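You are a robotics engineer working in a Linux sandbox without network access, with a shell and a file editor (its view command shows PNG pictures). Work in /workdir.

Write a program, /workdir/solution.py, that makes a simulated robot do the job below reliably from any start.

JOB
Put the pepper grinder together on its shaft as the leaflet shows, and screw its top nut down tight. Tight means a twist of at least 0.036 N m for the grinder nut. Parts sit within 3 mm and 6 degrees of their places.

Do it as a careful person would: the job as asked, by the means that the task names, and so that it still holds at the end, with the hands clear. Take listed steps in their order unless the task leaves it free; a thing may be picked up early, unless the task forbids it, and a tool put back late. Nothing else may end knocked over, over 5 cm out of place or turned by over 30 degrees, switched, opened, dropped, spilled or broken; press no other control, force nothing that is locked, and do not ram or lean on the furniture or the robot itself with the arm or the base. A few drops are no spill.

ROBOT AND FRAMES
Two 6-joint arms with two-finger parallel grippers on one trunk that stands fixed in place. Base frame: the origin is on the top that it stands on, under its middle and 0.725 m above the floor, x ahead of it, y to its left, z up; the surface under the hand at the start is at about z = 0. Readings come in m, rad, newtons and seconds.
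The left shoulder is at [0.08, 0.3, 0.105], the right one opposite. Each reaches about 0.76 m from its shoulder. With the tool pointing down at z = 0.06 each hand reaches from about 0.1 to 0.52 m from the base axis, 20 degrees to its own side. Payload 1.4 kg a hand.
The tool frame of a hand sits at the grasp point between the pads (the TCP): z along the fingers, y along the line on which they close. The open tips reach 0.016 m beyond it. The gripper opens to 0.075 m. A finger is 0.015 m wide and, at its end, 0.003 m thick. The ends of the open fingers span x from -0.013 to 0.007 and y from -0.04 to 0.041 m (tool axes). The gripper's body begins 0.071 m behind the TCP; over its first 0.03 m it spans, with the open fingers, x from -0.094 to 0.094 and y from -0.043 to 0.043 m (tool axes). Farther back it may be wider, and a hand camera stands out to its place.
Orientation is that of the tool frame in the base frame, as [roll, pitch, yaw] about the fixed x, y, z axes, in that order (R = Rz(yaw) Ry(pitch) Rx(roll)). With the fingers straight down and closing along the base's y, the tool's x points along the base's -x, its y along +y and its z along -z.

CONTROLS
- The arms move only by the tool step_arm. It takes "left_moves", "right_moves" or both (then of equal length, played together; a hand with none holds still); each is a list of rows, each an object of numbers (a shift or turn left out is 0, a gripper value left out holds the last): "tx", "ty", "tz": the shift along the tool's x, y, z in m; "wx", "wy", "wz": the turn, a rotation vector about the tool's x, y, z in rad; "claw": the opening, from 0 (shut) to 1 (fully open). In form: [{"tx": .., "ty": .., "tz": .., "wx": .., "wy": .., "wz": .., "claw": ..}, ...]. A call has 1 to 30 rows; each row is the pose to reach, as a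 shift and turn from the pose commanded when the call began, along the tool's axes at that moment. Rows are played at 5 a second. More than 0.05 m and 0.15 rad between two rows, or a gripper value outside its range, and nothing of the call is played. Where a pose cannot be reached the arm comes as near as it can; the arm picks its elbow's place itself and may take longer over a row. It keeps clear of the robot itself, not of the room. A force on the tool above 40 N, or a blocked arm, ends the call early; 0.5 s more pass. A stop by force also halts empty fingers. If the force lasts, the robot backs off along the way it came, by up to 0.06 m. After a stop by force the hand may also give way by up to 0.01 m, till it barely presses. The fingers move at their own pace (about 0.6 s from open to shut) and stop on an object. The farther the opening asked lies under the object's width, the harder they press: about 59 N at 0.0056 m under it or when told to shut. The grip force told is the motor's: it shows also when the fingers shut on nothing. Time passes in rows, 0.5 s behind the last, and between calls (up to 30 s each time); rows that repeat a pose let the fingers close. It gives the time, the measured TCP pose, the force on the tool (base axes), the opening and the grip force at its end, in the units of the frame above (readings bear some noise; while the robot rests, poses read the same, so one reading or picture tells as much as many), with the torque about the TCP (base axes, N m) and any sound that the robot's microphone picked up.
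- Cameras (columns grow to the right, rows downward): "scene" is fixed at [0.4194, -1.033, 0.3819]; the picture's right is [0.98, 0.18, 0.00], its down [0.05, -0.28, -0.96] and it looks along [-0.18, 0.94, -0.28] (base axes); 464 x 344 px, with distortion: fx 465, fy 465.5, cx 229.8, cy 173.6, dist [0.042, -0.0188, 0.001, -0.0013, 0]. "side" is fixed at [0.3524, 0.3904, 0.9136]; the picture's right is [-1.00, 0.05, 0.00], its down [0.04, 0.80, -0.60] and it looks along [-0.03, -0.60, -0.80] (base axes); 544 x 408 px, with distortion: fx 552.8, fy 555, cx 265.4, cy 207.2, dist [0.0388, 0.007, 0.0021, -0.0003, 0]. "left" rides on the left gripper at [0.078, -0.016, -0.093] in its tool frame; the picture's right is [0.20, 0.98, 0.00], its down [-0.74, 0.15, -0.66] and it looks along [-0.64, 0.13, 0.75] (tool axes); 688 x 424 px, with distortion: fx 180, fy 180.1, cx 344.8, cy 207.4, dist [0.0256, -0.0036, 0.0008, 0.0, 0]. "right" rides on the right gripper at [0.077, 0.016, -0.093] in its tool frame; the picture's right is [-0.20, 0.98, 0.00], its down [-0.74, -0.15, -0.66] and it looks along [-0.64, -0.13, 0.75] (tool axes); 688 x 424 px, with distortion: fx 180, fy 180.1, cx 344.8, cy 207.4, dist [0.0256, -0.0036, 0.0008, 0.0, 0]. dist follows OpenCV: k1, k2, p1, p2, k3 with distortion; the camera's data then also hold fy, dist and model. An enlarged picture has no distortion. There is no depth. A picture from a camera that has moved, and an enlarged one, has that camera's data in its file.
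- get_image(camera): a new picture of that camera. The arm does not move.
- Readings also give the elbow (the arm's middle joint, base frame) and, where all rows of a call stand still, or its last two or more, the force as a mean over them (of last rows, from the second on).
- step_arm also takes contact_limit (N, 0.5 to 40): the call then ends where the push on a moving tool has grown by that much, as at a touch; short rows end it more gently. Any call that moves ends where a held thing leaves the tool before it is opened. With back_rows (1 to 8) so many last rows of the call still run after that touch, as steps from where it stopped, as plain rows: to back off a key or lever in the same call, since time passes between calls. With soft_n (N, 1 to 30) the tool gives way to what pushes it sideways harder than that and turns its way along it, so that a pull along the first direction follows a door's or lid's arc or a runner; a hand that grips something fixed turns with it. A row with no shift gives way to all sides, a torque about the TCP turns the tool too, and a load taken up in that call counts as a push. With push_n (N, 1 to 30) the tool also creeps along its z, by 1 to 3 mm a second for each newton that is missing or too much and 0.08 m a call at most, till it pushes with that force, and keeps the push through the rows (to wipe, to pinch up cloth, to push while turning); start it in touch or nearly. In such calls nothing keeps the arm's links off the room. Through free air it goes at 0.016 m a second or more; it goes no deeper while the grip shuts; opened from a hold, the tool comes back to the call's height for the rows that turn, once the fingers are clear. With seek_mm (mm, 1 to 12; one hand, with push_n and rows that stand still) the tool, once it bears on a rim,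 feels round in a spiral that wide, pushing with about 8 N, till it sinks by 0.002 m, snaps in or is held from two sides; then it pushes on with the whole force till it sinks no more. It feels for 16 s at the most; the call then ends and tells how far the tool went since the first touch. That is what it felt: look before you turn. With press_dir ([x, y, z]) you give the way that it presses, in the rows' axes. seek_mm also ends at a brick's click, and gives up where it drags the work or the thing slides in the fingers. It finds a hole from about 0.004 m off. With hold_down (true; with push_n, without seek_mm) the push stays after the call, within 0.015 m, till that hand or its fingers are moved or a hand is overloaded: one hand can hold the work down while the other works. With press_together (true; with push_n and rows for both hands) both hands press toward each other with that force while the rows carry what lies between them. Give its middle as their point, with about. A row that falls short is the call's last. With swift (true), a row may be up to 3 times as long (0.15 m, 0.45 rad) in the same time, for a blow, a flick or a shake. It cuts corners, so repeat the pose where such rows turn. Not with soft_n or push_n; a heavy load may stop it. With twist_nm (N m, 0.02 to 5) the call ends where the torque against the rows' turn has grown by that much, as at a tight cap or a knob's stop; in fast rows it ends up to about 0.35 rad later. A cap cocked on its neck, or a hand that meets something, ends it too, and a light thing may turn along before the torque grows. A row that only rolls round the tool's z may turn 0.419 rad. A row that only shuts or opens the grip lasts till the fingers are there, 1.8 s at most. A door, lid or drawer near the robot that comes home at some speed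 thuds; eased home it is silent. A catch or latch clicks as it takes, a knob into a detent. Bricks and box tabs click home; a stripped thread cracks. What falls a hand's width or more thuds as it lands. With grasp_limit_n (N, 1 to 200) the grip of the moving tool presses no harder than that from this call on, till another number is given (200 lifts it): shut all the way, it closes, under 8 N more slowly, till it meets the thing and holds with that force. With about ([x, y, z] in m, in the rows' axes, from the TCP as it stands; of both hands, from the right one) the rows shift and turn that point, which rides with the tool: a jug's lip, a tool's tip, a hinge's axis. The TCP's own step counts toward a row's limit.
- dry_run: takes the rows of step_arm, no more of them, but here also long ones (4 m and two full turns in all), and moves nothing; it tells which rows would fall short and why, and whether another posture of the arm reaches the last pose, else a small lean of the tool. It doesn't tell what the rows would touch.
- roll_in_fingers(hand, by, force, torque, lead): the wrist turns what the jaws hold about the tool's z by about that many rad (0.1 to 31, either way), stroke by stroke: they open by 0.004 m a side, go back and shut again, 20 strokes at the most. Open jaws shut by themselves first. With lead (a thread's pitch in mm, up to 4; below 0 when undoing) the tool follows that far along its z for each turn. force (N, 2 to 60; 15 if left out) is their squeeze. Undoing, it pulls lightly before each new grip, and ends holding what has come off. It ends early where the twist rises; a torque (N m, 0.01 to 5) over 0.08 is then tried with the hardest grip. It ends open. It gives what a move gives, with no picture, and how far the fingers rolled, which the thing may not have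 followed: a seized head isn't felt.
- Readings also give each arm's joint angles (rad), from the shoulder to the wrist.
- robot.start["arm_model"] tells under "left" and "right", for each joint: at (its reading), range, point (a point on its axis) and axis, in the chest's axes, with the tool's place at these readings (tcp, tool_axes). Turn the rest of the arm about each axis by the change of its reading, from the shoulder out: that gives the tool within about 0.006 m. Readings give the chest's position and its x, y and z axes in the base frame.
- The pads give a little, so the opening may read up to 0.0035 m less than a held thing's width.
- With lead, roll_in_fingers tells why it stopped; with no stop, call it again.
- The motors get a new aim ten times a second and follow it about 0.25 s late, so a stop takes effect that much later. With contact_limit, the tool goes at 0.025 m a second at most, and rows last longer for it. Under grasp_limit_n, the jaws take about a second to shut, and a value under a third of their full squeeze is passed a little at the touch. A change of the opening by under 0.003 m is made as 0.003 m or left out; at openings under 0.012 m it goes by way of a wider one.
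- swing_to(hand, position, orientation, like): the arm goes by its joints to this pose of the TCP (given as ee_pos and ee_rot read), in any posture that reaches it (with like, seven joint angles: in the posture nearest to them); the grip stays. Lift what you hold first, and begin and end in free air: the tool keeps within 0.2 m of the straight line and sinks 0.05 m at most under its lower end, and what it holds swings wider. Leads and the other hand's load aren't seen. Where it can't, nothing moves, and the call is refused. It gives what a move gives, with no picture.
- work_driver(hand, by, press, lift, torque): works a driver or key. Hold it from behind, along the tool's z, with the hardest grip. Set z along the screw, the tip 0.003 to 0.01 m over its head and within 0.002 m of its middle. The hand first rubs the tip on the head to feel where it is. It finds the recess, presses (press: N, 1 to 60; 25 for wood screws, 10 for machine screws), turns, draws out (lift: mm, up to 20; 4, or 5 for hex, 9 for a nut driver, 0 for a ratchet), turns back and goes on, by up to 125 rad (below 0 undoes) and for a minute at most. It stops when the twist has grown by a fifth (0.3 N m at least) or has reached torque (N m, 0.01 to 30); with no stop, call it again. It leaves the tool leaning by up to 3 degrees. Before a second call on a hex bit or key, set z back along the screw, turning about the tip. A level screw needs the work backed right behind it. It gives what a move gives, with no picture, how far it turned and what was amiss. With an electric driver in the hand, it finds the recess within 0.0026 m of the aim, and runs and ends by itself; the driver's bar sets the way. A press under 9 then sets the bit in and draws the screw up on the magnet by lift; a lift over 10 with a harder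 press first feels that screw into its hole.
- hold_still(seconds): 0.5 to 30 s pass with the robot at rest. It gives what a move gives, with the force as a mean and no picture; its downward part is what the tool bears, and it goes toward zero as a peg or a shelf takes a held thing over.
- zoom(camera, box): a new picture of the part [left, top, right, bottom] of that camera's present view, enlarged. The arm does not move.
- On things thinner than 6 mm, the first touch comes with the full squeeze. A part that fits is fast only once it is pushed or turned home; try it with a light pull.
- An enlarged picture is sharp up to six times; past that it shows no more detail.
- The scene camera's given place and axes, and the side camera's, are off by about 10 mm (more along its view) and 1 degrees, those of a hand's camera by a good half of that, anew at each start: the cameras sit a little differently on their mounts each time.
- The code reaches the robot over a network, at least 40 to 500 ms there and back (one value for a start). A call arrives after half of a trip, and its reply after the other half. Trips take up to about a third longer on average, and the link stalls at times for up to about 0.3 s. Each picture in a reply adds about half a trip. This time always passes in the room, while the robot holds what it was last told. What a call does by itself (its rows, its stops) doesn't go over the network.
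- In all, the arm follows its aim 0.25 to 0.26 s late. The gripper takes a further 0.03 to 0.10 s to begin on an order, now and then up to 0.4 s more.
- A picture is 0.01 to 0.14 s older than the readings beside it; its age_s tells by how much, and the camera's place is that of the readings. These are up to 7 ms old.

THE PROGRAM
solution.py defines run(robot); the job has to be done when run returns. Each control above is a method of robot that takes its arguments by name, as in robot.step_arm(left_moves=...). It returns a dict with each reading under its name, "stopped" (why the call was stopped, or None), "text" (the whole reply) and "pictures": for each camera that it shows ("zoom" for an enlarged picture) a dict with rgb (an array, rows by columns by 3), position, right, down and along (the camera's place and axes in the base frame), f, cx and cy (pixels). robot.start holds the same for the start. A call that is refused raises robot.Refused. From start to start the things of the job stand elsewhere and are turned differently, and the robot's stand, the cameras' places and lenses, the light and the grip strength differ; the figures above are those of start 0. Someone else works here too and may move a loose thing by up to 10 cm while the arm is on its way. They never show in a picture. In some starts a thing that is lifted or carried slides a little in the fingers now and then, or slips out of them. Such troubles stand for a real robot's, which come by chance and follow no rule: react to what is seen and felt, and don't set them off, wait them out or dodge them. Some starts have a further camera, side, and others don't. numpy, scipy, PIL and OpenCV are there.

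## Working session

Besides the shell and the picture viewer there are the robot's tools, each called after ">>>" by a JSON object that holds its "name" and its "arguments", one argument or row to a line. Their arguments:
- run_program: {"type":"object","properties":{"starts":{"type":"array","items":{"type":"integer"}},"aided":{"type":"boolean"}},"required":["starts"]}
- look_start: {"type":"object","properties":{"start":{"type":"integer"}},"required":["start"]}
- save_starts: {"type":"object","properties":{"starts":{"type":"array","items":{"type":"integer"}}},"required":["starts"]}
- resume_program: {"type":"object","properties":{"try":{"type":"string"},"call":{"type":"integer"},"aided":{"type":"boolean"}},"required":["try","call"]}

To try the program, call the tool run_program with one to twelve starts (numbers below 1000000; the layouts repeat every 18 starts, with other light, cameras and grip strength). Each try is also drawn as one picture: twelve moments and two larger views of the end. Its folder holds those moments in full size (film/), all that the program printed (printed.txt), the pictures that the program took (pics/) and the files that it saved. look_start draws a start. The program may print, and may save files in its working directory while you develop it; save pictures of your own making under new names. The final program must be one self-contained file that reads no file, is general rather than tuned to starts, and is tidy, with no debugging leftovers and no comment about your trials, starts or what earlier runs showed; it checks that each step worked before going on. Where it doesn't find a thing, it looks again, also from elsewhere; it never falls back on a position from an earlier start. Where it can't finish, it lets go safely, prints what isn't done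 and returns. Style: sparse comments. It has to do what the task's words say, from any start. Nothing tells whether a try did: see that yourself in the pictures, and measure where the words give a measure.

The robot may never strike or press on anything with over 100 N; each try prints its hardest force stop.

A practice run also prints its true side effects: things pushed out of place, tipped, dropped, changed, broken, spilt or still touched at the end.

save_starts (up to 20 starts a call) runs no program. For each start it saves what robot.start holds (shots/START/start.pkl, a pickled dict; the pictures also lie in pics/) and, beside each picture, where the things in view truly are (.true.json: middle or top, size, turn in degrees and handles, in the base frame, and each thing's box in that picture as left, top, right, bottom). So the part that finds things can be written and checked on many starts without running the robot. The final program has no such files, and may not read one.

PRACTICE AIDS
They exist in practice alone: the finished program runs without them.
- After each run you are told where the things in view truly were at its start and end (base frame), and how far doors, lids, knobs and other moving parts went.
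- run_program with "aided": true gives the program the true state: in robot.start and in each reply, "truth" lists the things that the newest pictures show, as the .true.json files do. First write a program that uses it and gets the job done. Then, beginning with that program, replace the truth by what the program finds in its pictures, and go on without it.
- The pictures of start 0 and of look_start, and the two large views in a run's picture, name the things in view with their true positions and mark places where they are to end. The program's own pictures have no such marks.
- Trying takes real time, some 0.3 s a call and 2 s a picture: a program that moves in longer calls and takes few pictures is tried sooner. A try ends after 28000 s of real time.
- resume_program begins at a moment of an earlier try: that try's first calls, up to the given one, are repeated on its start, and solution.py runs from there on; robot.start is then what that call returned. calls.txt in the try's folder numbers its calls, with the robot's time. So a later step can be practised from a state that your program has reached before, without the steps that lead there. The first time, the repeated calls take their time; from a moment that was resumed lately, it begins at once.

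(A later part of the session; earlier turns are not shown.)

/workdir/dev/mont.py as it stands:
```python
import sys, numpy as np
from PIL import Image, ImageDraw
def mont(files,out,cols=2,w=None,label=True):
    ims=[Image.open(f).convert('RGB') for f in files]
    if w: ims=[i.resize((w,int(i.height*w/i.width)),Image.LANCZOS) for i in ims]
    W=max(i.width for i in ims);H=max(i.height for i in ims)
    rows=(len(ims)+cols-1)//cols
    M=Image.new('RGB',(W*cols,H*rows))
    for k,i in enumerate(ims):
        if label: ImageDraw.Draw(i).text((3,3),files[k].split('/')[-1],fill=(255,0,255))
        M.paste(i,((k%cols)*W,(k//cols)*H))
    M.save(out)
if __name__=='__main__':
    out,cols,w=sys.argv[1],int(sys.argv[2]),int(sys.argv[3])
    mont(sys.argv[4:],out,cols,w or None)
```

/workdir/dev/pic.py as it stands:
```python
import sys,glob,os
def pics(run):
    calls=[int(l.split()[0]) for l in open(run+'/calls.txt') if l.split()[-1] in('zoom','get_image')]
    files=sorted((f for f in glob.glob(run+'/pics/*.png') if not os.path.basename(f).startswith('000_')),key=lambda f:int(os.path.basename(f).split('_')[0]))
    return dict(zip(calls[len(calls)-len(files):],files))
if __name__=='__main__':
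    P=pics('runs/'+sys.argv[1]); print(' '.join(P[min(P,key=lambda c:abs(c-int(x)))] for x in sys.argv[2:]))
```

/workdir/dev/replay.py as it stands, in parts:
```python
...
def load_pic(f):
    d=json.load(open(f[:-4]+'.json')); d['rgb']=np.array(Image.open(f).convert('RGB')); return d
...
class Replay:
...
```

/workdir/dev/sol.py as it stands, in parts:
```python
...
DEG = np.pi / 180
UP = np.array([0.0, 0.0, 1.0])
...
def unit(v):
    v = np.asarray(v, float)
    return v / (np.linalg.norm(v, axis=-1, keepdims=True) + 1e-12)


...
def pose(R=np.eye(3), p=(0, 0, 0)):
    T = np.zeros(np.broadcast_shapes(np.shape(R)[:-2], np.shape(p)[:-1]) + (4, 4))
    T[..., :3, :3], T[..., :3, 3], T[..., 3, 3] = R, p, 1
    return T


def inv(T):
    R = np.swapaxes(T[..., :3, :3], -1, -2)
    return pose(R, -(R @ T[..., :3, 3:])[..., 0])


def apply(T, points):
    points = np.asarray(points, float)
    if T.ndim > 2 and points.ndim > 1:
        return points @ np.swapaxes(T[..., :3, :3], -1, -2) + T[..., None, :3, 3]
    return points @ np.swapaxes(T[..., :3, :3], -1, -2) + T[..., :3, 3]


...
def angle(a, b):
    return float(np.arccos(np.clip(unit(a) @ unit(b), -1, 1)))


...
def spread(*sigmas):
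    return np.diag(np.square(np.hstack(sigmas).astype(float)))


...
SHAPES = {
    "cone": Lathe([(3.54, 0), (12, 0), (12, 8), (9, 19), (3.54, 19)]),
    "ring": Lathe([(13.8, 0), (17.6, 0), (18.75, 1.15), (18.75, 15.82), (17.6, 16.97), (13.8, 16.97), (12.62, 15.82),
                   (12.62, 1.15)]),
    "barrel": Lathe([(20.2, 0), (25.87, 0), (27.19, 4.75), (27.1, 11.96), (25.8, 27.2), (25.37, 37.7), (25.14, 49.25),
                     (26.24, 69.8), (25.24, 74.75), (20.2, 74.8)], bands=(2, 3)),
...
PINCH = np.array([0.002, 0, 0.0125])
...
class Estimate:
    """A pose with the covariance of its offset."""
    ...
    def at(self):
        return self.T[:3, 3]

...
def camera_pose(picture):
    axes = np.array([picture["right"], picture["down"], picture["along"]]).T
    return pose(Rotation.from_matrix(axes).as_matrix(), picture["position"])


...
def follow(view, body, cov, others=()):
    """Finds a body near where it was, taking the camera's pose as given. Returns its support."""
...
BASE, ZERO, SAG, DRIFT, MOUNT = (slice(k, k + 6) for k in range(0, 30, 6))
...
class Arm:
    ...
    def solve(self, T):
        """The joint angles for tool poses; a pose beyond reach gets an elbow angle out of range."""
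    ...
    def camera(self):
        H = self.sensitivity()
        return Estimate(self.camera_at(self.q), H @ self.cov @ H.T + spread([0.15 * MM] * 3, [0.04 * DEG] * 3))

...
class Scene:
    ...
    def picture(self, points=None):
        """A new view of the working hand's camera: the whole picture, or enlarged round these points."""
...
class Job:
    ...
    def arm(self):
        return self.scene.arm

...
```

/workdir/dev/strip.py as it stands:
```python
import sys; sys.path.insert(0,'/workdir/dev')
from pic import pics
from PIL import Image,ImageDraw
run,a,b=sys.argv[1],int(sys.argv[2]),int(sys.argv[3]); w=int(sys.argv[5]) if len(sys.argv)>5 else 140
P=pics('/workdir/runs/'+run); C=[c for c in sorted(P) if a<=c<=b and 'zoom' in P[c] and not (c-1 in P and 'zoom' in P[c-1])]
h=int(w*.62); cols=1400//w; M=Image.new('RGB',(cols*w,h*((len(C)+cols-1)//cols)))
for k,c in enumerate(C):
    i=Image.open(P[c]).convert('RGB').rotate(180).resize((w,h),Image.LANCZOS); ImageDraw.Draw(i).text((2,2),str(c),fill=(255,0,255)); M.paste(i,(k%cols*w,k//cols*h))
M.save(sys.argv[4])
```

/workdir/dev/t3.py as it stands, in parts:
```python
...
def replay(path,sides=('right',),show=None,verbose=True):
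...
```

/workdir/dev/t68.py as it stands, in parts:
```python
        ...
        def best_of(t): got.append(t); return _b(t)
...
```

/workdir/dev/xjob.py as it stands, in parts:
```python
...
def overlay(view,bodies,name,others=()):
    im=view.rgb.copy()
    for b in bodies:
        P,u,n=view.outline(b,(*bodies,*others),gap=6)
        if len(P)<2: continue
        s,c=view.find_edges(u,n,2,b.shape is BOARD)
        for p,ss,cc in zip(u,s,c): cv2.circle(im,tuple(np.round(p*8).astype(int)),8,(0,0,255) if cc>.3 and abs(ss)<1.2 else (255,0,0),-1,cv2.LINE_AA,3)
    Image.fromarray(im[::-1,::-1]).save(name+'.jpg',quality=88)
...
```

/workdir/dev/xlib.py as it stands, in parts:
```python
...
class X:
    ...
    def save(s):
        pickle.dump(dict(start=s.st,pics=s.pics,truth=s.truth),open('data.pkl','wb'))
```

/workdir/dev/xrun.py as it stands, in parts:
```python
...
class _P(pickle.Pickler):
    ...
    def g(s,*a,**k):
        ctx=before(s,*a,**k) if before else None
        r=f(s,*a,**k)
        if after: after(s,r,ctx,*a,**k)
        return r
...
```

View /tmp/q.png

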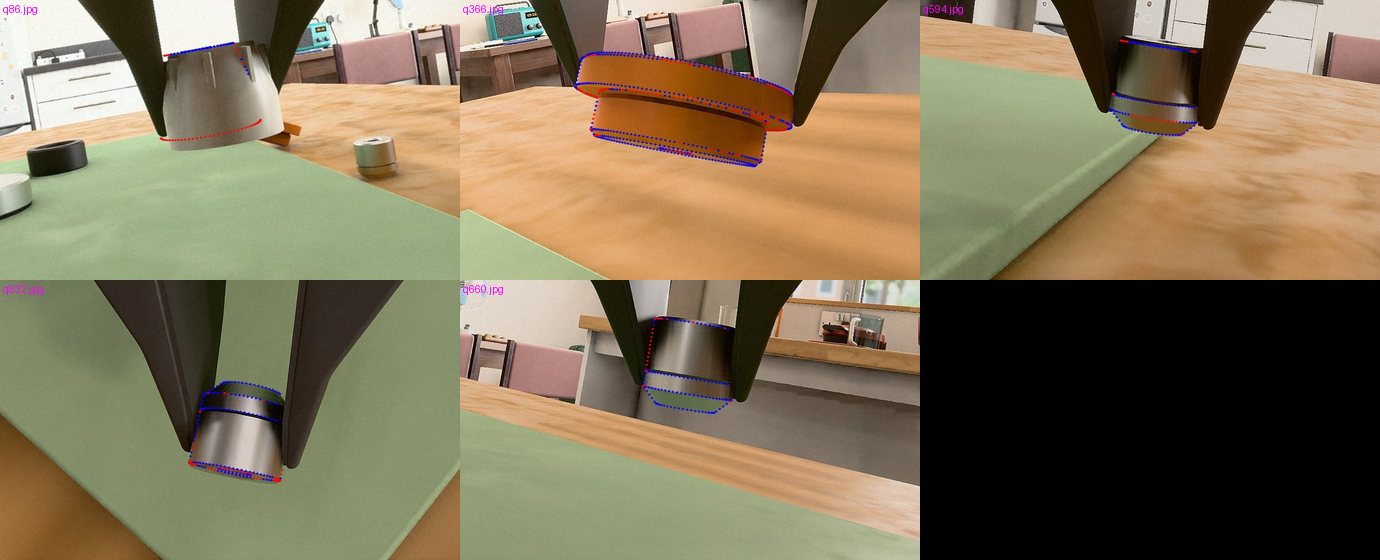

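```bash
cd /workdir; cat > dev/t69.py <<'EOF'
exec(open('/workdir/dev/replay.py').read())
from mont import mont
R=Replay('046_start1039'); files=[]
for run,ev,calls in (('045',78,((79,.04),(86,.021),(93,.021))),('046',78,((79,.04),(86,.021),(126,.0229)))):
  P=pics('/workdir/runs/%s_start1039'%run)
  for call,w in calls:
    job=R.job(ev); s=job.scene; s.robot.P=P; arm=s.arm
    if w<.03: arm.width=w
    s.robot.n=call-1; arm.reading=camera_pose(load_pic(P[call]))@inv(arm.mount); arm.q=arm.solve(arm.reading)
    v=s.picture(np.array([apply(arm.tool,PINCH)])); g=v.riders.pop(); g=Estimate(v.camera.T@g.T,None,g.shape); T=[]
    for d in np.arange(-.015,.016,.003):
        p=apply(arm.tool,PINCH); part=Estimate(pose(p=p+d*unit(p-v.camera.at)),None,SHAPES['cone'])
        follow(v,part,spread([.004]*3,[6*DEG]*3)); T.append((follow(v,part,spread([.0015]*3,[3*DEG]*3)),part))
    sh,part=best_of(T); print(run,call,'%.2f'%sh,(apply(inv(arm.tool),part.at)-PINCH)*1e3,'tilt %.0f'%(angle(part.axis,UP)/DEG),'mount',arm.errors[MOUNT]*1e3,arm.wanted,'cam z',v.camera.at[2]*1e3, 'w',arm.width)
    overlay(v,[part,g],'/tmp/q%d'%len(files)); files.append('/tmp/q%d.jpg'%len(files))
mont(files,'/tmp/q.png',3,460)
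EOF
python dev/t69.py; grep -n "HELD_AT" dev/src/*.py | head -3
```

```text
045 79 0.78 [-4.4  -1.4   2.07] tilt 1 mount [  7.08   4.54   2.9  -11.55  -1.04   8.4 ] None cam z 32.947186076437916 w 0.0389
045 86 0.78 [  7.08  -0.2  -10.08] tilt 1 mount [  7.08   4.54   2.9  -11.55  -1.04   8.4 ] None cam z 65.52917726004218 w 0.021
045 93 0.64 [  8.36  -0.09 -12.41] tilt 2 mount [  7.08   4.54   2.9  -11.55  -1.04   8.4 ] None cam z 66.75749080916223 w 0.021
046 79 0.77 [-4.55 -0.68  2.25] tilt 1 mount [  7.08   4.54   2.9  -11.55  -1.04   8.4 ] None cam z 32.40551282552824 w 0.0389
046 86 0.77 [ 6.47 -0.27 -8.85] tilt 2 mount [  7.08   4.54   2.9  -11.55  -1.04   8.4 ] None cam z 66.48607244905445 w 0.021
046 126 0.78 [ 0.16 -0.35 -2.53] tilt 1 mount [  7.08   4.54   2.9  -11.55  -1.04   8.4 ] None cam z 71.31628398211592 w 0.0229
dev/src/c_parts.py:22:HELD_AT = dict(cone=0.0078, ring=0.0084, barrel=0.032, guide=0.0135, collar=0.008, head=0.008, nut=0.0082)
dev/src/h_plan.py:12:    return pose(R, (HELD_AT[name] - SHAPES[name].height / 2) * UP - R @ PINCH)
dev/src/h_plan.py:73:        height = depth_of(self.shape, T[:3, 2]) + (HELD_AT[self.name] - self.shape.height / 2) * T[2, 2]
```

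View /tmp/q.png

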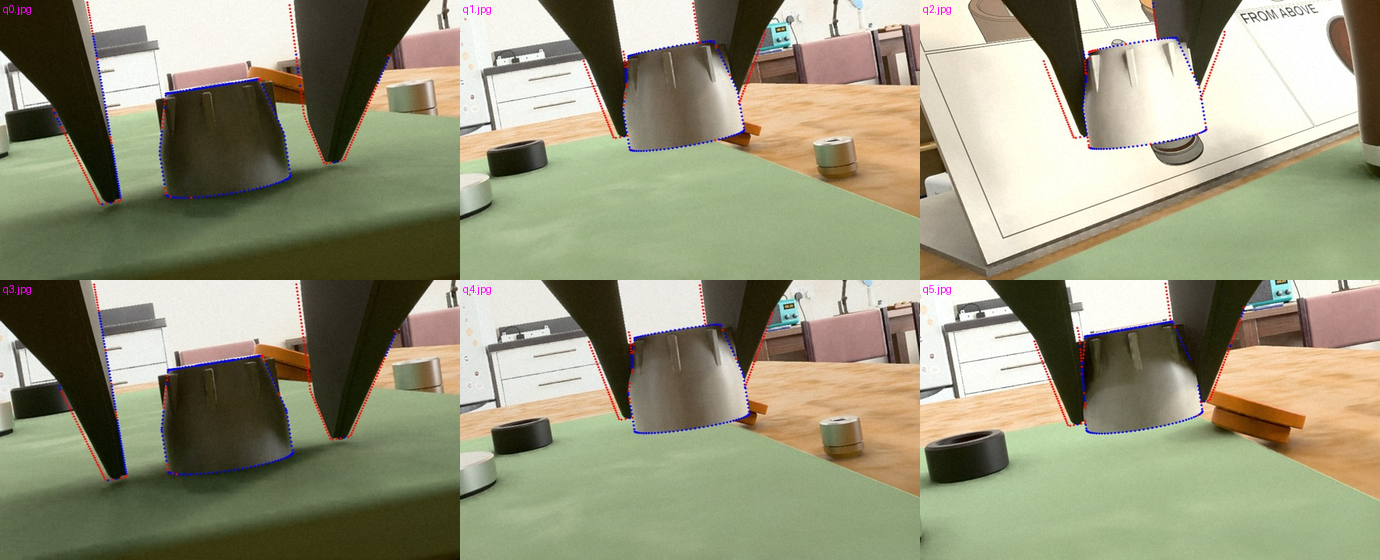

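```bash
cd /workdir; sed -n 148,240p dev/src/e_arm.py; sed -n 1,60p dev/src/e_arm.py | grep -n -i -B1 -A3 "camera\|ball"
```

```text
    def take(self, reply):
        """Takes over the readings of a reply."""
        turn = Rotation.from_euler("xyz", reply[self.side + "_ee_rot"]).as_matrix()
        self.reading = pose(turn, reply[self.side + "_ee_pos"])
        self.width = reply[self.side + "_width"]
        q = self.solve(self.reading)
        if self.q is not None:
            keep = np.ones(30)
            keep[DRIFT] = np.exp(-np.linalg.norm(q - self.q) / 1.5)
            self.errors = self.errors * keep
            self.cov = self.cov * np.outer(keep, keep)
            self.cov[DRIFT, DRIFT] += np.diag((1 - keep[DRIFT] ** 2) * DRIFT_SIGMA ** 2)
        self.q = q

    def balls(self, q, width, coarse=False):
        """Centres and radii of balls that cover the arm, the hand and the fingers, in this order."""
        shoulder, elbow, pitch, wrist, tool = self.links(q + self.bent(q, self.errors))
        along = np.linspace(0, 1, 6)[:, None]
        centres = [self.foot + np.array([[0.35], [1]]) * (shoulder - self.foot)[..., None, :],
                   shoulder[..., None, :] + along[1:5] * (elbow - shoulder)[..., None, :],
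                   elbow[..., None, :] + along * (pitch - elbow)[..., None, :] + 0.03 * np.sin(np.pi * along) * UP,
                   apply(wrist, [[-0.04, 0, 0], [-0.065, 0, 0]])]
        radii = [0.05, 0.05, 0.045, 0.045, 0.045, 0.055, 0.065, 0.06, 0.05, 0.045, 0.045, 0.045, 0.036, 0.036]
        eye = apply(self.mount, [0, 0, -0.014])
        stalk = np.c_[eye + np.linspace(0.2, 0.8, 6)[:, None] * ([-HAND[0], 0, -0.115] - eye), np.full(6, 0.008)]
        if coarse:
            hand = np.r_[[(*eye, 0.022), (-0.044, 0, -0.085, 0.07), (-0.044, 0, -0.15, 0.035)], stalk[::2],
                         [(x, side * (width / 2 + 0.004), z, r) for side in (-1, 1) for x, z, r in
                          ((-0.002, 0.004, 0.015), (-0.016, -0.022, 0.026), (-0.06, -0.045, 0.035))]]
        else:
            fingers = [(FINGER_BALLS + [0, width / 2, 0, 0]) * [1, side, 1, 1] for side in (-1, 1)]
            hand = np.vstack([[(*eye, 0.022)], stalk, PALM_BALLS, *fingers])
        centres = np.concatenate(centres + [apply(tool, hand[:, :3])], -2)
        return apply(self.stand(self.errors), centres), np.r_[radii, hand[:, 3]]

    def command(self, rows, **options):
        reply = self.robot.step_arm(**{self.side + "_moves": rows}, **options)
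        self.take(reply)
        return reply["stopped"]

    def play(self, path, rest=0, claw=None, **options):
        """Runs through these joint readings, one row each. Returns why it stopped early, if it did."""
        poses = self.links(np.asarray(path))[-1]
        origin = self.reading
        while len(poses):
            steps = inv(origin) @ poses[:30 - rest]
            values = np.c_[steps[:, :3, 3], rotvec(steps[:, :3, :3])]
            count = int(np.argmax(np.r_[np.linalg.norm(values[:, 3:], axis=1) > 2.5, True]))
            rows = [dict(zip(("tx", "ty", "tz", "wx", "wy", "wz"), map(float, v))) for v in values[:count]]
            if claw is not None:
                rows[0]["claw"] = float(np.clip(claw / OPENING, 0, 1))
            origin, poses = poses[count - 1], poses[count:]
            stopped = self.command(rows + rows[-1:] * (0 if len(poses) else rest), **options)
            if stopped:
                return stopped
        return None

    def swing(self, q, speed=0.035, **options):
        """Goes straight in joint space."""
        path = np.linspace(self.q, q, 40)
        poses = self.links(path)[-1]
        steps = inv(poses[:-1]) @ poses[1:]
        pace = np.maximum(np.linalg.norm(steps[:, :3, 3], axis=1) / speed,
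                          np.linalg.norm(rotvec(steps[:, :3, :3]), axis=1) / 0.13).max()
        return self.play(np.linspace(self.q, q, int(pace * 39) + 2)[1:], **options)

    def line(self, T, speed=0.02, start=None):
        """Joint readings along the straight line to a true tool pose."""
        start = self.tool if start is None else start
        d = offset(T, start)
        count = int(max(np.linalg.norm(d[:3]) / speed, np.linalg.norm(d[3:]) / 0.1)) + 1
        return self.joints_for(np.array([nudged(start, d * (k + 1) / count) for k in range(count)]))

    def move(self, T, speed=0.02, **options):
        return self.play(self.line(T, speed), **options)

    def settle(self, T, within=0.5 * MM, tries=4):
        """Corrects the pose till the readings agree with it."""
        for _ in range(tries):
            d = offset(T, self.tool)
            if np.linalg.norm(d[:3]) < within and np.linalg.norm(d[3:]) < 0.7 * DEG:
                break
            if self.move(T, rest=1):
                raise Trouble("the hand has met something")

    def bear(self, force):
        """Aims the soft joints beyond where they stand, so that the fingers press straight down by so many N more."""
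        pinches = apply(self.links(self.q + 1e-4 * np.eye(7, 6))[-1], PINCH)
        levers = (pinches[:6, 2] - pinches[6, 2]) / 1e-4
        return self.play(np.linspace(self.q, self.q - force * levers / STIFFNESS, 5)[1:], rest=2)

    def set_claw(self, width, **options):
        return self.command([{"claw": float(np.clip(width / OPENING, 0, 1))}], **options)
7-HAND = np.array([0.044, 0, 0.1663])
8:ROOT_BALLS, ARM_BALLS = 5, 14
9-STIFFNESS = np.array([350, 350, 350, 17, 13, 13])
10-
11:# The arm's errors: its base, joint offsets, sag per N m, what changes with posture, the camera's mount.
12-BASE, ZERO, SAG, DRIFT, MOUNT = (slice(k, k + 6) for k in range(0, 30, 6))
13-DRIFT_SIGMA = np.array([0.2, 0.2, 0.2, 0.25, 0.25, 0.25]) * DEG
14-
--
33-        self.lens = start["pictures"][side]
34:        self.mount = inv(self.reading) @ camera_pose(self.lens)
35-        self.load = None
36-        self.calibrated = False
37-        self.wanted = 0.7
```

```bash
cd /workdir; cat dev/src/f_space.py | sed -n 1,62p; sed -n 100,127p dev/src/e_arm.py; sed -n 1,70p dev/src/h_plan.py
```

```text
POST = Balls(np.array([(0, 0, 0.02), (-0.005, 0, 0.07)] + [(-0.2 * z, 0, z) for z in np.arange(0.12, 0.7, 0.04)]),
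             np.array([0.06, 0.05] + [0.035] * 15))
ARM_BASE = Hull(box((-0.05, 0.05), (-0.112, 0.112), (-0.001, 0.006)) + box((-0.05, 0.05), (-0.05, 0.05), (0.12,)))
BESIDE_TABLE = Hull(box((0.3, 1.5), (0.39, 1.5), (-0.1, 1.5)))


class Space:
    """What one arm has to keep clear of: bodies, each with the room it is given, a floor and two sides."""

    def __init__(self, arm, bodies, floor, sides, width, load):
        self.arm, self.bodies, self.floor, self.sides = arm, bodies, floor, sides
        self.width, self.load = width, load

    def gaps(self, q, snug=1.0):
        """For each posture, the gap to each thing; those to the floor and to bodies without room count snug times."""
        q = np.atleast_2d(q)
        if len(q) > 300:
            return np.vstack([self.gaps(q[k:k + 300], snug) for k in range(0, len(q), 300)])
        centres, radii = self.arm.balls(q, self.width)
        if self.load is not None:
            inside = np.linspace(-1, 1, 3) * max(self.load.shape.height / 2 - self.load.shape.radius / 2, 0)
            held = apply(self.arm.tool_at(q) @ self.load.T, inside[:, None] * UP)
            centres, radii = np.concatenate([centres, held], 1), np.r_[radii, [1.15 * self.load.shape.radius] * 3]
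        own = np.linalg.norm(centres[:, :ROOT_BALLS, None] - centres[:, None, ARM_BALLS::4], axis=3)
        gaps = [((centres[..., 2] - radii)[:, ROOT_BALLS + 1:].min(1) - self.floor) * snug,
                (np.minimum(centres[..., 1] - self.sides[0], self.sides[1] - centres[..., 1]) - radii).min(1),
                (own - radii[:ROOT_BALLS, None] - radii[ARM_BALLS::4]).min((1, 2)) - 0.02]
        for body, room in self.bodies:
            gap = (body.shape.distance(apply(inv(body.T), centres[:, 2:])) - radii[2:]).min(1)
            gaps.append(gap - room if room else gap * snug)
        return np.array(gaps).T

    def clearance(self, q, snug=1.0):
        return self.gaps(q, snug).min(1)

    def open_between(self, a, b, margin):
        """Whether the joint-space line is clear; near its ends it may be as tight as they are."""
        count = int(np.abs(b - a).max() / 0.03) + 3
        gaps = self.gaps(np.linspace(a, b, count))
        run = np.linspace(0, np.abs(b - a).max(), count)[:, None] * 0.05
        return bool((gaps >= np.minimum(np.minimum(gaps[0] + run, gaps[-1] + run[::-1]) - 1.5 * MM, margin)).all())

    def allows(self, path):
        """Whether a short move, which may lead close by things, runs into nothing."""
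        path = np.r_[[self.arm.q], path]
        gaps, slack = self.gaps(path), self.arm.slack(path)
        return bool((gaps >= np.minimum(gaps[0], 0) - 0.004).all() and slack.min() >= min(slack[0], 0) - 0.01)

    def above(self, q):
        """The posture raised at the shoulder till it clears the floor, if nothing is in the way."""
        raised = q - np.outer(np.arange(14) * 0.05, np.eye(6)[1])
        over = raised[(self.gaps(raised)[:, 0] > 0.01) & (self.arm.slack(raised) > 0.03)]
        return over[0] if len(over) and self.open_between(q, over[0], 0.005) else q

    def way_out(self, margin):
        """Short steps by which the arm gains room, till it has this margin."""
        random, steps = np.random.default_rng(0), [self.arm.q]
        for _ in range(12):
            near = steps[-1] + np.r_[np.zeros((1, 6)), 0.08 * unit(random.normal(size=(599, 6)))]
            gaps, slack = self.gaps(near), self.arm.slack(near)
        return self.tool_at(q, errors) @ self.eye(errors)

    @property
    def tool(self):
        return self.tool_at(self.q)

    @property
    def held(self):
        return Estimate(self.tool @ self.load.T, None, self.load.shape)

    def sensitivity(self):
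        here = self.camera_at(self.q)
        return np.array([offset(self.camera_at(self.q, self.errors + 1e-5 * d), here) for d in np.eye(30)]).T / 1e-5

    def camera(self):
        H = self.sensitivity()
        return Estimate(self.camera_at(self.q), H @ self.cov @ H.T + spread([0.15 * MM] * 3, [0.04 * DEG] * 3))

    def learn(self, seen):
        """Corrects the errors by a camera pose that was fitted, starting from self.camera()."""
        H, expected, eye = self.sensitivity(), self.camera(), self.eye()
        gain = self.cov @ H.T @ np.linalg.inv(expected.cov)
        for _ in range(2):
            self.errors = self.errors + gain @ (offset(seen.T, self.camera_at(self.q)))
        self.cov = self.cov - gain @ (expected.cov - seen.cov) @ gain.T
        if self.load:
            self.load.T = self.eye() @ inv(eye) @ self.load.T



TURNS = np.arange(24) * 15 * DEG
LEANS = np.arange(-24, 24) * 7.5 * DEG
TIPPINGS = np.arange(-3, 4)
FAIR = 0.15


def holds(name, turns=TURNS[:, None], leans=LEANS):
    """Tool poses that pinch a part, in its frame, by turn about its axis and lean toward it."""
    R = hand_poses(turns, leans)
    return pose(R, (HELD_AT[name] - SHAPES[name].height / 2) * UP - R @ PINCH)


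def backed(T, distance, steep=0.5):
    """Tool poses drawn back, between along the fingers (0) and straight up (1)."""
    return shifted(T, distance * (steep * UP - (1 - steep) * T[..., :3, 2]))


def opening(name):
    return min(2 * SHAPES[name].radius + 0.015, OPENING)


def standoff(name):
    return SHAPES[name].bound + 0.025


def lowered(T, load):
    """Poses of the held part, brought down till it or the fingertips are at the board, and how far it is left to drop."""
    sink = T[..., 2, 3] - BOARD_TOP - depth_of(load.shape, T[..., :3, 2])
    allowed = np.minimum(apply(T @ inv(load.T), FINGERTIP)[..., 2].min(-1) - BOARD_TOP - 1.2 * MM, sink)
    return shifted(T, -allowed[..., None] * UP), sink - allowed


def rate(space, path):
    """How good each series of tool poses is (first axis: the series' steps); 0 if it can't be done."""
    shape, path = path.shape[1:-2], path.reshape(len(path), -1, 4, 4)
    q = space.arm.joints_for(path)
    score = np.minimum(space.arm.slack(q).min(0) - 0.06, 0.3) / 0.3
    score[np.abs(np.diff(q, axis=0)).max((0, 2), initial=0) > 1.0] = 0
    for step in q:
        good = score > 0
        if good.any():
            score[good] = np.minimum(score[good], space.clearance(step[good], snug=8) / 0.02)
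    return np.maximum(score, 0).reshape(shape)


class Planner:
    """Chooses grips. A part that can't be mounted from where it lies is set down on the board and taken anew."""

    def __init__(self, scene, name):
        self.scene, self.name, self.shape = scene, name, SHAPES[name]
        self.arms, self.setbacks, self.regrasps = scene.arms, 0, 0

    def varied(self, score):
        """After setbacks, other choices get their turn."""
        return score * self.scene.random.uniform(1 - min(0.15 * self.setbacks, 0.6), 1, np.shape(score))

    def rate_tools(self, arm, tools, part):
        """Scores for coming to these tool poses with open fingers and lifting from there."""
        back, score = standoff(self.name), np.zeros(tools.shape[:-2])
        sound = (np.abs(tools[..., 2, 1]) < 0.55) & (tools[..., 2, 2] < -0.2)
        tools = tools[sound]
        space = self.scene.space(arm, opening(self.name), without=self.name)
        space.bodies.append((part, 0))
        if len(tools):
            path = [backed(tools, d) for d in (0, 0.005, 0.01, back / 2, back)] + [shifted(tools, 0.04 * UP)]
            score[sound] = rate(space, np.array(path)) * (1 - 0.3 * np.abs(tools[:, 2, 1]))
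        return score
```

```bash
cd /workdir; cat > dev/t70.py <<'EOF'
"""miss of the hand at the last track before closing, and pinch offset at first watch"""
exec(open('/workdir/dev/replay.py').read())
import collections
D=collections.defaultdict(list)
for d in sorted(sum([glob.glob('runs/%s_*'%r) for r in sys.argv[1:]],[])):
    R=Replay(d[5:]); prev=None
    for ev in R.events:
        if ev['kind']=='watch' and prev=='track':
            try: job=R.job(ev['call'])
            except Exception as e: continue
            n=job.todo[0]; p=apply(inv(job.arm.load.T),PINCH); D[n].append((np.hypot(*p[:2])*1e3,(p[2]+SHAPES[n].height/2)*1e3,d[5:],ev['call']))
        prev=ev['kind']
for n,v in D.items():
    a=np.array([x[:2] for x in v]); print(n,len(a),'radial',np.percentile(a[:,0],[50,90,100]),'height',np.percentile(a[:,1],[0,10,50,90,100]),[(x[2],x[3],round(x[0],1)) for x in v if x[0]>4])
EOF
python dev/t70.py 028 029 030 031 033 036 046 | sed 's/np.float64//g'; grep -h -A3 "closed" runs/0{28,29,30,31,33,36,42,46}_*/log.txt | grep -B3 "mount score 0.00 lean [34]" | grep closed | awk '{print $3}' | sort -n | tr '\n' ' '; grep -n "^PINCH\|^FINGERTIP" dev/src/*.py
```

```text
cone 42 radial [0.58 1.96 4.02] height [6.77 7.02 7.61 8.14 8.66] [('031_start15', 126, (4.0))]
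ring 43 radial [0.47 1.12 1.49] height [ 6.48  7.04  7.89  8.75 16.2 ] []
barrel 45 radial [0.68 2.05 2.81] height [30.24 30.83 31.82 32.79 70.11] []
guide 44 radial [0.42 0.97 1.33] height [10.67 12.81 13.38 14.32 15.46] []
collar 41 radial [0.61 1.32 2.01] height [ 6.74  7.14  7.81  8.64 11.41] []
head 41 radial [0.82 1.46 2.09] height [ 7.48  9.94 11.21 12.15 12.67] []
nut 40 radial [0.45 1.23 2.91] height [6.76 7.25 8.14 9.   9.99] []
21.0 dev/src/c_parts.py:35:FINGERTIP = np.array([(FINGER_FRONT, 0, 0.016), (-0.005, 0, 0.016)])
dev/src/c_parts.py:37:PINCH = np.array([0.002, 0, 0.0125])
```

```bash
cd /workdir; cmp solution.py dev/bak/solution_044.py && echo final
```

```text
final
```

>>> {"name": "run_program", "arguments": {
  "starts": [1044,1045,1046,1047,1048,1049,1050,1051,1052]
}}

```text
start 1044: the program ran to its end; ended at 1010 s after 559 calls; force stops 0; side effects: none; picture: runs/048_start1044/film.png
truly, at the start (base frame, m): grinding cone middle [0.371, -0.392, 0.022], turned 109.0 degrees; grinding ring middle [0.518, -0.272, 0.021], turned 83.0 degrees; grinder barrel middle [0.255, -0.075, 0.05], turned 110.0 degrees; shaft guide middle [0.356, -0.278, 0.02], turned -123.0 degrees; drive collar middle [0.374, -0.042, 0.02], turned -102.0 degrees; grinder head middle [0.438, -0.18, 0.028], turned -60.0 degrees; grinder nut middle [0.281, -0.32, 0.021], turned -179.0 degrees; grinder foot middle [0.332, -0.163, 0.08], turned -45.0 degrees; grinder board middle [0.325, -0.17, 0.006], turned -45.0 degrees; grinder leaflet middle [0.537, 0.018, 0.133], turned -47.0 degrees
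truly, at the end (base frame, m): grinding cone middle [0.337, -0.161, 0.036], turned 156.0 degrees; grinding ring middle [0.337, -0.16, 0.035], turned 56.0 degrees; grinder barrel middle [0.337, -0.16, 0.063], turned 146.0 degrees; shaft guide middle [0.336, -0.16, 0.1], turned -76.0 degrees; drive collar middle [0.336, -0.16, 0.116], turned -67.0 degrees; grinder head middle [0.337, -0.16, 0.123], turned -14.0 degrees; grinder nut middle [0.337, -0.16, 0.147], turned -94.0 degrees; grinder leaflet middle [0.537, 0.018, 0.133], turned -47.0 degrees
truly, parts that move: utility room door lever turns from 0 (shut) to 40 (open) degrees: -0 at the start, -0 to -0 on the way, -0 at the end
Setback: the cone is not where it was
The grinder is put together and its nut is tight.

start 1045: the program ran to its end; ended at 903 s after 589 calls; force stops 0; side effects: none; picture: runs/048_start1045/film.png
truly, at the start (base frame, m): grinding cone middle [0.28, -0.141, 0.022], turned -104.0 degrees; grinding ring middle [0.412, -0.223, 0.021], turned -30.0 degrees; grinder barrel middle [0.395, -0.004, 0.05], turned 24.0 degrees; shaft guide middle [0.286, -0.259, 0.02], turned 68.0 degrees; drive collar middle [0.259, 0.13, 0.02], turned -75.0 degrees; grinder head middle [0.448, -0.164, 0.028], turned 117.0 degrees; grinder nut middle [0.139, -0.016, 0.021], turned 45.0 degrees; grinder foot middle [0.332, -0.092, 0.08], turned -45.0 degrees; grinder board middle [0.325, -0.099, 0.006], turned -45.0 degrees; grinder leaflet middle [0.511, 0.106, 0.133], turned -47.0 degrees
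truly, at the end (base frame, m): grinding cone middle [0.333, -0.087, 0.036], turned -67.0 degrees; grinding ring middle [0.333, -0.086, 0.035], turned -96.0 degrees; grinder barrel middle [0.333, -0.086, 0.063], turned 63.0 degrees; shaft guide middle [0.334, -0.086, 0.1], turned 125.0 degrees; drive collar middle [0.334, -0.086, 0.116], turned 163.0 degrees; grinder head middle [0.334, -0.086, 0.123], turned 156.0 degrees; grinder nut middle [0.334, -0.086, 0.147], turned -33.0 degrees; grinder leaflet middle [0.511, 0.106, 0.133], turned -47.0 degrees
truly, parts that move: utility room door lever turns from 0 (shut) to 40 (open) degrees: -0 at the start, -0 to -0 on the way, -0 at the end
The grinder is put together and its nut is tight.

start 1046: the program ran to its end; ended at 902 s after 600 calls; force stops 0; side effects: none; picture: runs/048_start1046/film.png
truly, at the start (base frame, m): grinding cone middle [0.233, -0.217, 0.022], turned 108.0 degrees; grinding ring middle [0.492, -0.173, 0.021], turned -78.0 degrees; grinder barrel middle [0.183, 0.03, 0.05], turned -124.0 degrees; shaft guide middle [0.418, -0.377, 0.008], turned -71.0 degrees; drive collar middle [0.221, -0.076, 0.02], turned -131.0 degrees; grinder head middle [0.385, -0.103, 0.028], turned -176.0 degrees; grinder nut middle [0.293, -0.364, 0.009], turned -93.0 degrees; grinder foot middle [0.297, -0.127, 0.08], turned -45.0 degrees; grinder board middle [0.29, -0.134, 0.006], turned -45.0 degrees; grinder leaflet middle [0.511, 0.039, 0.133], turned -48.0 degrees
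truly, at the end (base frame, m): grinding cone middle [0.299, -0.121, 0.036], turned 125.0 degrees; grinding ring middle [0.299, -0.121, 0.035], turned -177.0 degrees; grinder barrel middle [0.299, -0.121, 0.064], turned 109.0 degrees; shaft guide middle [0.299, -0.12, 0.1], turned -16.0 degrees; drive collar middle [0.299, -0.12, 0.116], turned -134.0 degrees; grinder head middle [0.299, -0.121, 0.123], turned 100.0 degrees; grinder nut middle [0.3, -0.121, 0.147], turned -76.0 degrees; grinder leaflet middle [0.511, 0.039, 0.133], turned -48.0 degrees; grinder foot middle [0.3, -0.121, 0.08], turned -58.0 degrees
truly, parts that move: utility room door lever turns from 0 (shut) to 40 (open) degrees: -0 at the start, -0 to -0 on the way, -0 at the end
Setback: the collar is not where it was
Setback: the arm was stopped
The grinder is put together and its nut is tight.

start 1047: the program ran to its end; ended at 928 s after 648 calls; force stops 0; side effects: none; picture: runs/048_start1047/film.png
truly, at the start (base frame, m): grinding cone middle [0.268, -0.189, 0.022], turned 29.0 degrees; grinding ring middle [0.544, -0.166, 0.021], turned 96.0 degrees; grinder barrel middle [0.248, 0.207, 0.025], turned 20.0 degrees; shaft guide middle [0.338, -0.256, 0.02], turned -156.0 degrees; drive collar middle [0.287, 0.058, 0.02], turned -133.0 degrees; grinder head middle [0.376, 0.025, 0.028], turned 76.0 degrees; grinder nut middle [0.1, -0.04, 0.021], turned 90.0 degrees; grinder foot middle [0.332, -0.092, 0.08], turned -45.0 degrees; grinder board middle [0.325, -0.099, 0.006], turned -45.0 degrees; grinder leaflet middle [0.558, 0.081, 0.133], turned -46.0 degrees; utility room door lever middle [0.416, 0.62, 0.296], turned to -0.0 degrees (shut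 0.0, open 40.0)
truly, at the end (base frame, m): grinding cone middle [0.339, -0.082, 0.036], turned -5.0 degrees; grinding ring middle [0.339, -0.083, 0.035], turned 86.0 degrees; grinder barrel middle [0.339, -0.082, 0.063], turned -170.0 degrees; shaft guide middle [0.338, -0.081, 0.1], turned -153.0 degrees; drive collar middle [0.338, -0.082, 0.116], turned 45.0 degrees; grinder head middle [0.338, -0.082, 0.123], turned -95.0 degrees; grinder nut middle [0.338, -0.082, 0.147], turned -62.0 degrees; grinder leaflet middle [0.558, 0.081, 0.133], turned -46.0 degrees; utility room door lever middle [0.416, 0.62, 0.296], turned to -0.0 degrees (shut 0.0, open 40.0); grinder foot middle [0.338, -0.082, 0.08], turned -112.0 degrees; grinder board middle [0.325, -0.099, 0.006], turned -45.0 degrees
truly, parts that move: utility room door lever turns from 0 (shut) to 40 (open) degrees: -0 at the start, -0 to -0 on the way, -0 at the end
The grinder is put together and its nut is tight.

start 1048: the program ran to its end; ended at 1134 s after 666 calls; force stops 0; side effects: none; picture: runs/048_start1048/film.png
truly, at the start (base frame, m): grinding cone middle [0.409, -0.371, 0.022], turned -13.0 degrees; grinding ring middle [0.505, -0.165, 0.021], turned -121.0 degrees; grinder barrel middle [0.221, -0.025, 0.05], turned -172.0 degrees; shaft guide middle [0.361, -0.302, 0.02], turned -5.0 degrees; drive collar middle [0.429, -0.059, 0.02], turned -79.0 degrees; grinder head middle [0.33, -0.049, 0.028], turned 18.0 degrees; grinder nut middle [0.336, -0.175, 0.021], turned -136.0 degrees; grinder foot middle [0.368, -0.127, 0.08], turned -45.0 degrees; grinder board middle [0.361, -0.134, 0.006], turned -45.0 degrees; grinder leaflet middle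 [0.565, 0.048, 0.133], turned -46.0 degrees
truly, at the end (base frame, m): grinding cone middle [0.37, -0.122, 0.036], turned 56.0 degrees; grinding ring middle [0.371, -0.122, 0.035], turned -149.0 degrees; grinder barrel middle [0.371, -0.122, 0.063], turned -138.0 degrees; shaft guide middle [0.37, -0.122, 0.1], turned 44.0 degrees; drive collar middle [0.37, -0.121, 0.116], turned -49.0 degrees; grinder head middle [0.37, -0.122, 0.123], turned 17.0 degrees; grinder nut middle [0.371, -0.122, 0.147], turned -142.0 degrees; grinder leaflet middle [0.565, 0.048, 0.133], turned -46.0 degrees; grinder foot middle [0.371, -0.122, 0.08], turned -53.0 degrees; grinder board middle [0.361, -0.134, 0.006], turned -45.0 degrees
truly, parts that move: utility room door lever turns from 0 (shut) to 40 (open) degrees: -0 at the start, -0 to -0 on the way, -0 at the end
Setback: the arm was stopped
The grinder is put together and its nut is tight.

start 1049: the program ran to its end; ended at 1033 s after 594 calls; force stops 0; side effects: none; picture: runs/048_start1049/film.png
truly, at the start (base frame, m): grinding cone middle [0.416, -0.368, 0.022], turned -98.0 degrees; grinding ring middle [0.576, -0.216, 0.021], turned 165.0 degrees; grinder barrel middle [0.325, -0.004, 0.05], turned 27.0 degrees; shaft guide middle [0.325, -0.339, 0.02], turned -69.0 degrees; drive collar middle [0.251, -0.131, 0.02], turned -169.0 degrees; grinder head middle [0.378, -0.066, 0.028], turned -8.0 degrees; grinder nut middle [0.289, -0.265, 0.021], turned 160.0 degrees; grinder foot middle [0.368, -0.198, 0.08], turned -45.0 degrees; grinder board middle [0.361, -0.205, 0.006], turned -45.0 degrees; utility room door lever middle [0.451, 0.514, 0.296], turned to -0.0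 degrees (shut 0.0, open 40.0); grinder leaflet middle [0.562, -0.004, 0.133], turned -45.0 degrees
truly, at the end (base frame, m): grinding cone middle [0.37, -0.195, 0.036], turned -94.0 degrees; grinding ring middle [0.37, -0.195, 0.035], turned -154.0 degrees; grinder barrel middle [0.37, -0.196, 0.063], turned 50.0 degrees; shaft guide middle [0.37, -0.196, 0.1], turned -24.0 degrees; grinder head middle [0.37, -0.196, 0.123], turned 32.0 degrees; grinder nut middle [0.37, -0.195, 0.147], turned -120.0 degrees; utility room door lever middle [0.451, 0.514, 0.296], turned to -0.0 degrees (shut 0.0, open 40.0); grinder leaflet middle [0.562, -0.004, 0.133], turned -45.0 degrees; grinder foot middle [0.37, -0.195, 0.08], turned -48.0 degrees
truly, parts that move: utility room door lever turns from 0 (shut) to 40 (open) degrees: -0 at the start, -0 to -0 on the way, -0 at the end
The grinder is put together and its nut is tight.

start 1050: the program ran to its end; ended at 1129 s after 659 calls; force stops 0; side effects: none; picture: runs/048_start1050/film.png
truly, at the start (base frame, m): grinding cone middle [0.378, -0.051, 0.022], turned 26.0 degrees; grinding ring middle [0.651, 0.079, 0.021], turned 167.0 degrees; grinder barrel middle [0.341, 0.114, 0.05], turned -85.0 degrees; shaft guide middle [0.501, -0.084, 0.02], turned -88.0 degrees; drive collar middle [0.275, 0.22, 0.008], turned -141.0 degrees; grinder head middle [0.507, 0.158, 0.028], turned 67.0 degrees; grinder nut middle [0.416, -0.104, 0.009], turned -99.0 degrees; grinder leaflet middle [0.449, 0.349, 0.133], turned -1.0 degrees; grinder foot middle [0.45, 0.07, 0.08], turned 0.0 degrees; grinder board middle [0.45, 0.06, 0.006], turned 0.0 degrees
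truly, at the end (base frame, m): grinding cone middle [0.455, 0.07, 0.036], turned 42.0 degrees; grinding ring middle [0.456, 0.069, 0.035], turned 98.0 degrees; grinder barrel middle [0.455, 0.07, 0.063], turned -124.0 degrees; shaft guide middle [0.455, 0.07, 0.1], turned -97.0 degrees; drive collar middle [0.455, 0.07, 0.116], turned 103.0 degrees; grinder head middle [0.455, 0.069, 0.123], turned 18.0 degrees; grinder nut middle [0.455, 0.069, 0.147], turned -29.0 degrees; grinder leaflet middle [0.449, 0.349, 0.133], turned -1.0 degrees; grinder foot middle [0.455, 0.069, 0.08], turned -9.0 degrees
The grinder is put together and its nut is tight.

start 1051: the program ran to its end; ended at 822 s after 573 calls; force stops 0; side effects: none; picture: runs/048_start1051/film.png
truly, at the start (base frame, m): grinding cone middle [0.279, -0.202, 0.022], turned -124.0 degrees; grinding ring middle [0.5, -0.153, 0.021], turned 28.0 degrees; grinder barrel middle [0.457, -0.078, 0.05], turned 86.0 degrees; shaft guide middle [0.394, -0.316, 0.02], turned 13.0 degrees; drive collar middle [0.412, 0.017, 0.02], turned -31.0 degrees; grinder head middle [0.313, -0.078, 0.028], turned 156.0 degrees; grinder nut middle [0.499, -0.408, 0.009], turned -95.0 degrees; grinder foot middle [0.403, -0.163, 0.08], turned -45.0 degrees; grinder board middle [0.396, -0.17, 0.006], turned -45.0 degrees; grinder leaflet middle [0.541, 0.068, 0.133], turned -44.0 degrees
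truly, at the end (base frame, m): grinding cone middle [0.406, -0.159, 0.036], turned -62.0 degrees; grinding ring middle [0.406, -0.159, 0.035], turned -43.0 degrees; grinder barrel middle [0.405, -0.159, 0.063], turned 122.0 degrees; shaft guide middle [0.406, -0.159, 0.1], turned 58.0 degrees; drive collar middle [0.406, -0.159, 0.116], turned -55.0 degrees; grinder head middle [0.406, -0.159, 0.123], turned -166.0 degrees; grinder nut middle [0.406, -0.159, 0.147], turned -6.0 degrees; grinder leaflet middle [0.541, 0.068, 0.133], turned -44.0 degrees
truly, parts that move: utility room door lever turns from 0 (shut) to 40 (open) degrees: -0 at the start, -0 to -0 on the way, -0 at the end
The grinder is put together and its nut is tight.

start 1052: the program ran to its end; ended at 1098 s after 652 calls; force stops 0; side effects: none; picture: runs/048_start1052/film.png
truly, at the start (base frame, m): grinding cone middle [0.161, -0.145, 0.022], turned -63.0 degrees; grinding ring middle [0.344, -0.228, 0.021], turned 166.0 degrees; grinder barrel middle [0.229, -0.014, 0.05], turned 17.0 degrees; shaft guide middle [0.217, -0.197, 0.02], turned 57.0 degrees; drive collar middle [0.379, 0.02, 0.008], turned -47.0 degrees; grinder head middle [0.497, -0.179, 0.028], turned -1.0 degrees; grinder nut middle [0.278, -0.349, 0.009], turned 21.0 degrees; grinder foot middle [0.297, -0.127, 0.08], turned -45.0 degrees; grinder board middle [0.29, -0.134, 0.006], turned -45.0 degrees; grinder leaflet middle [0.492, 0.068, 0.133], turned -47.0 degrees
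truly, at the end (base frame, m): grinding cone middle [0.302, -0.118, 0.036], turned -57.0 degrees; grinding ring middle [0.302, -0.118, 0.035], turned 151.0 degrees; grinder barrel middle [0.302, -0.117, 0.063], turned 37.0 degrees; shaft guide middle [0.301, -0.117, 0.1], turned 102.0 degrees; drive collar middle [0.301, -0.118, 0.116], turned -77.0 degrees; grinder head middle [0.301, -0.118, 0.123], turned 56.0 degrees; grinder nut middle [0.301, -0.118, 0.147], turned 27.0 degrees; grinder leaflet middle [0.492, 0.068, 0.133], turned -47.0 degrees; grinder foot middle [0.301, -0.118, 0.08], turned -54.0 degrees
truly, parts that move: utility room door lever turns from 0 (shut) to 40 (open) degrees: -0 at the start, -0 to -0 on the way, -0 at the end
Setback: the barrel is not where it was
The grinder is put together and its nut is tight.
```

```bash
cd /workdir; python dev/strip.py 048_start1046 60 480 /tmp/s1.png 108; python dev/strip.py 048_start1048 70 530 /tmp/s2.png 108; python dev/strip.py 048_start1049 290 400 /tmp/s3.png 108; python - <<'EOF'
from PIL import Image
I=[Image.open('/tmp/s%d.png'%k) for k in (1,2,3)]; M=Image.new('RGB',(I[0].width,sum(i.height+10 for i in I)),'white'); y=0
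for i in I: M.paste(i,(0,y)); y+=i.height+10
M.save('/tmp/s.png'); print(M.size)
EOF
```

```text
(1296, 954)
```

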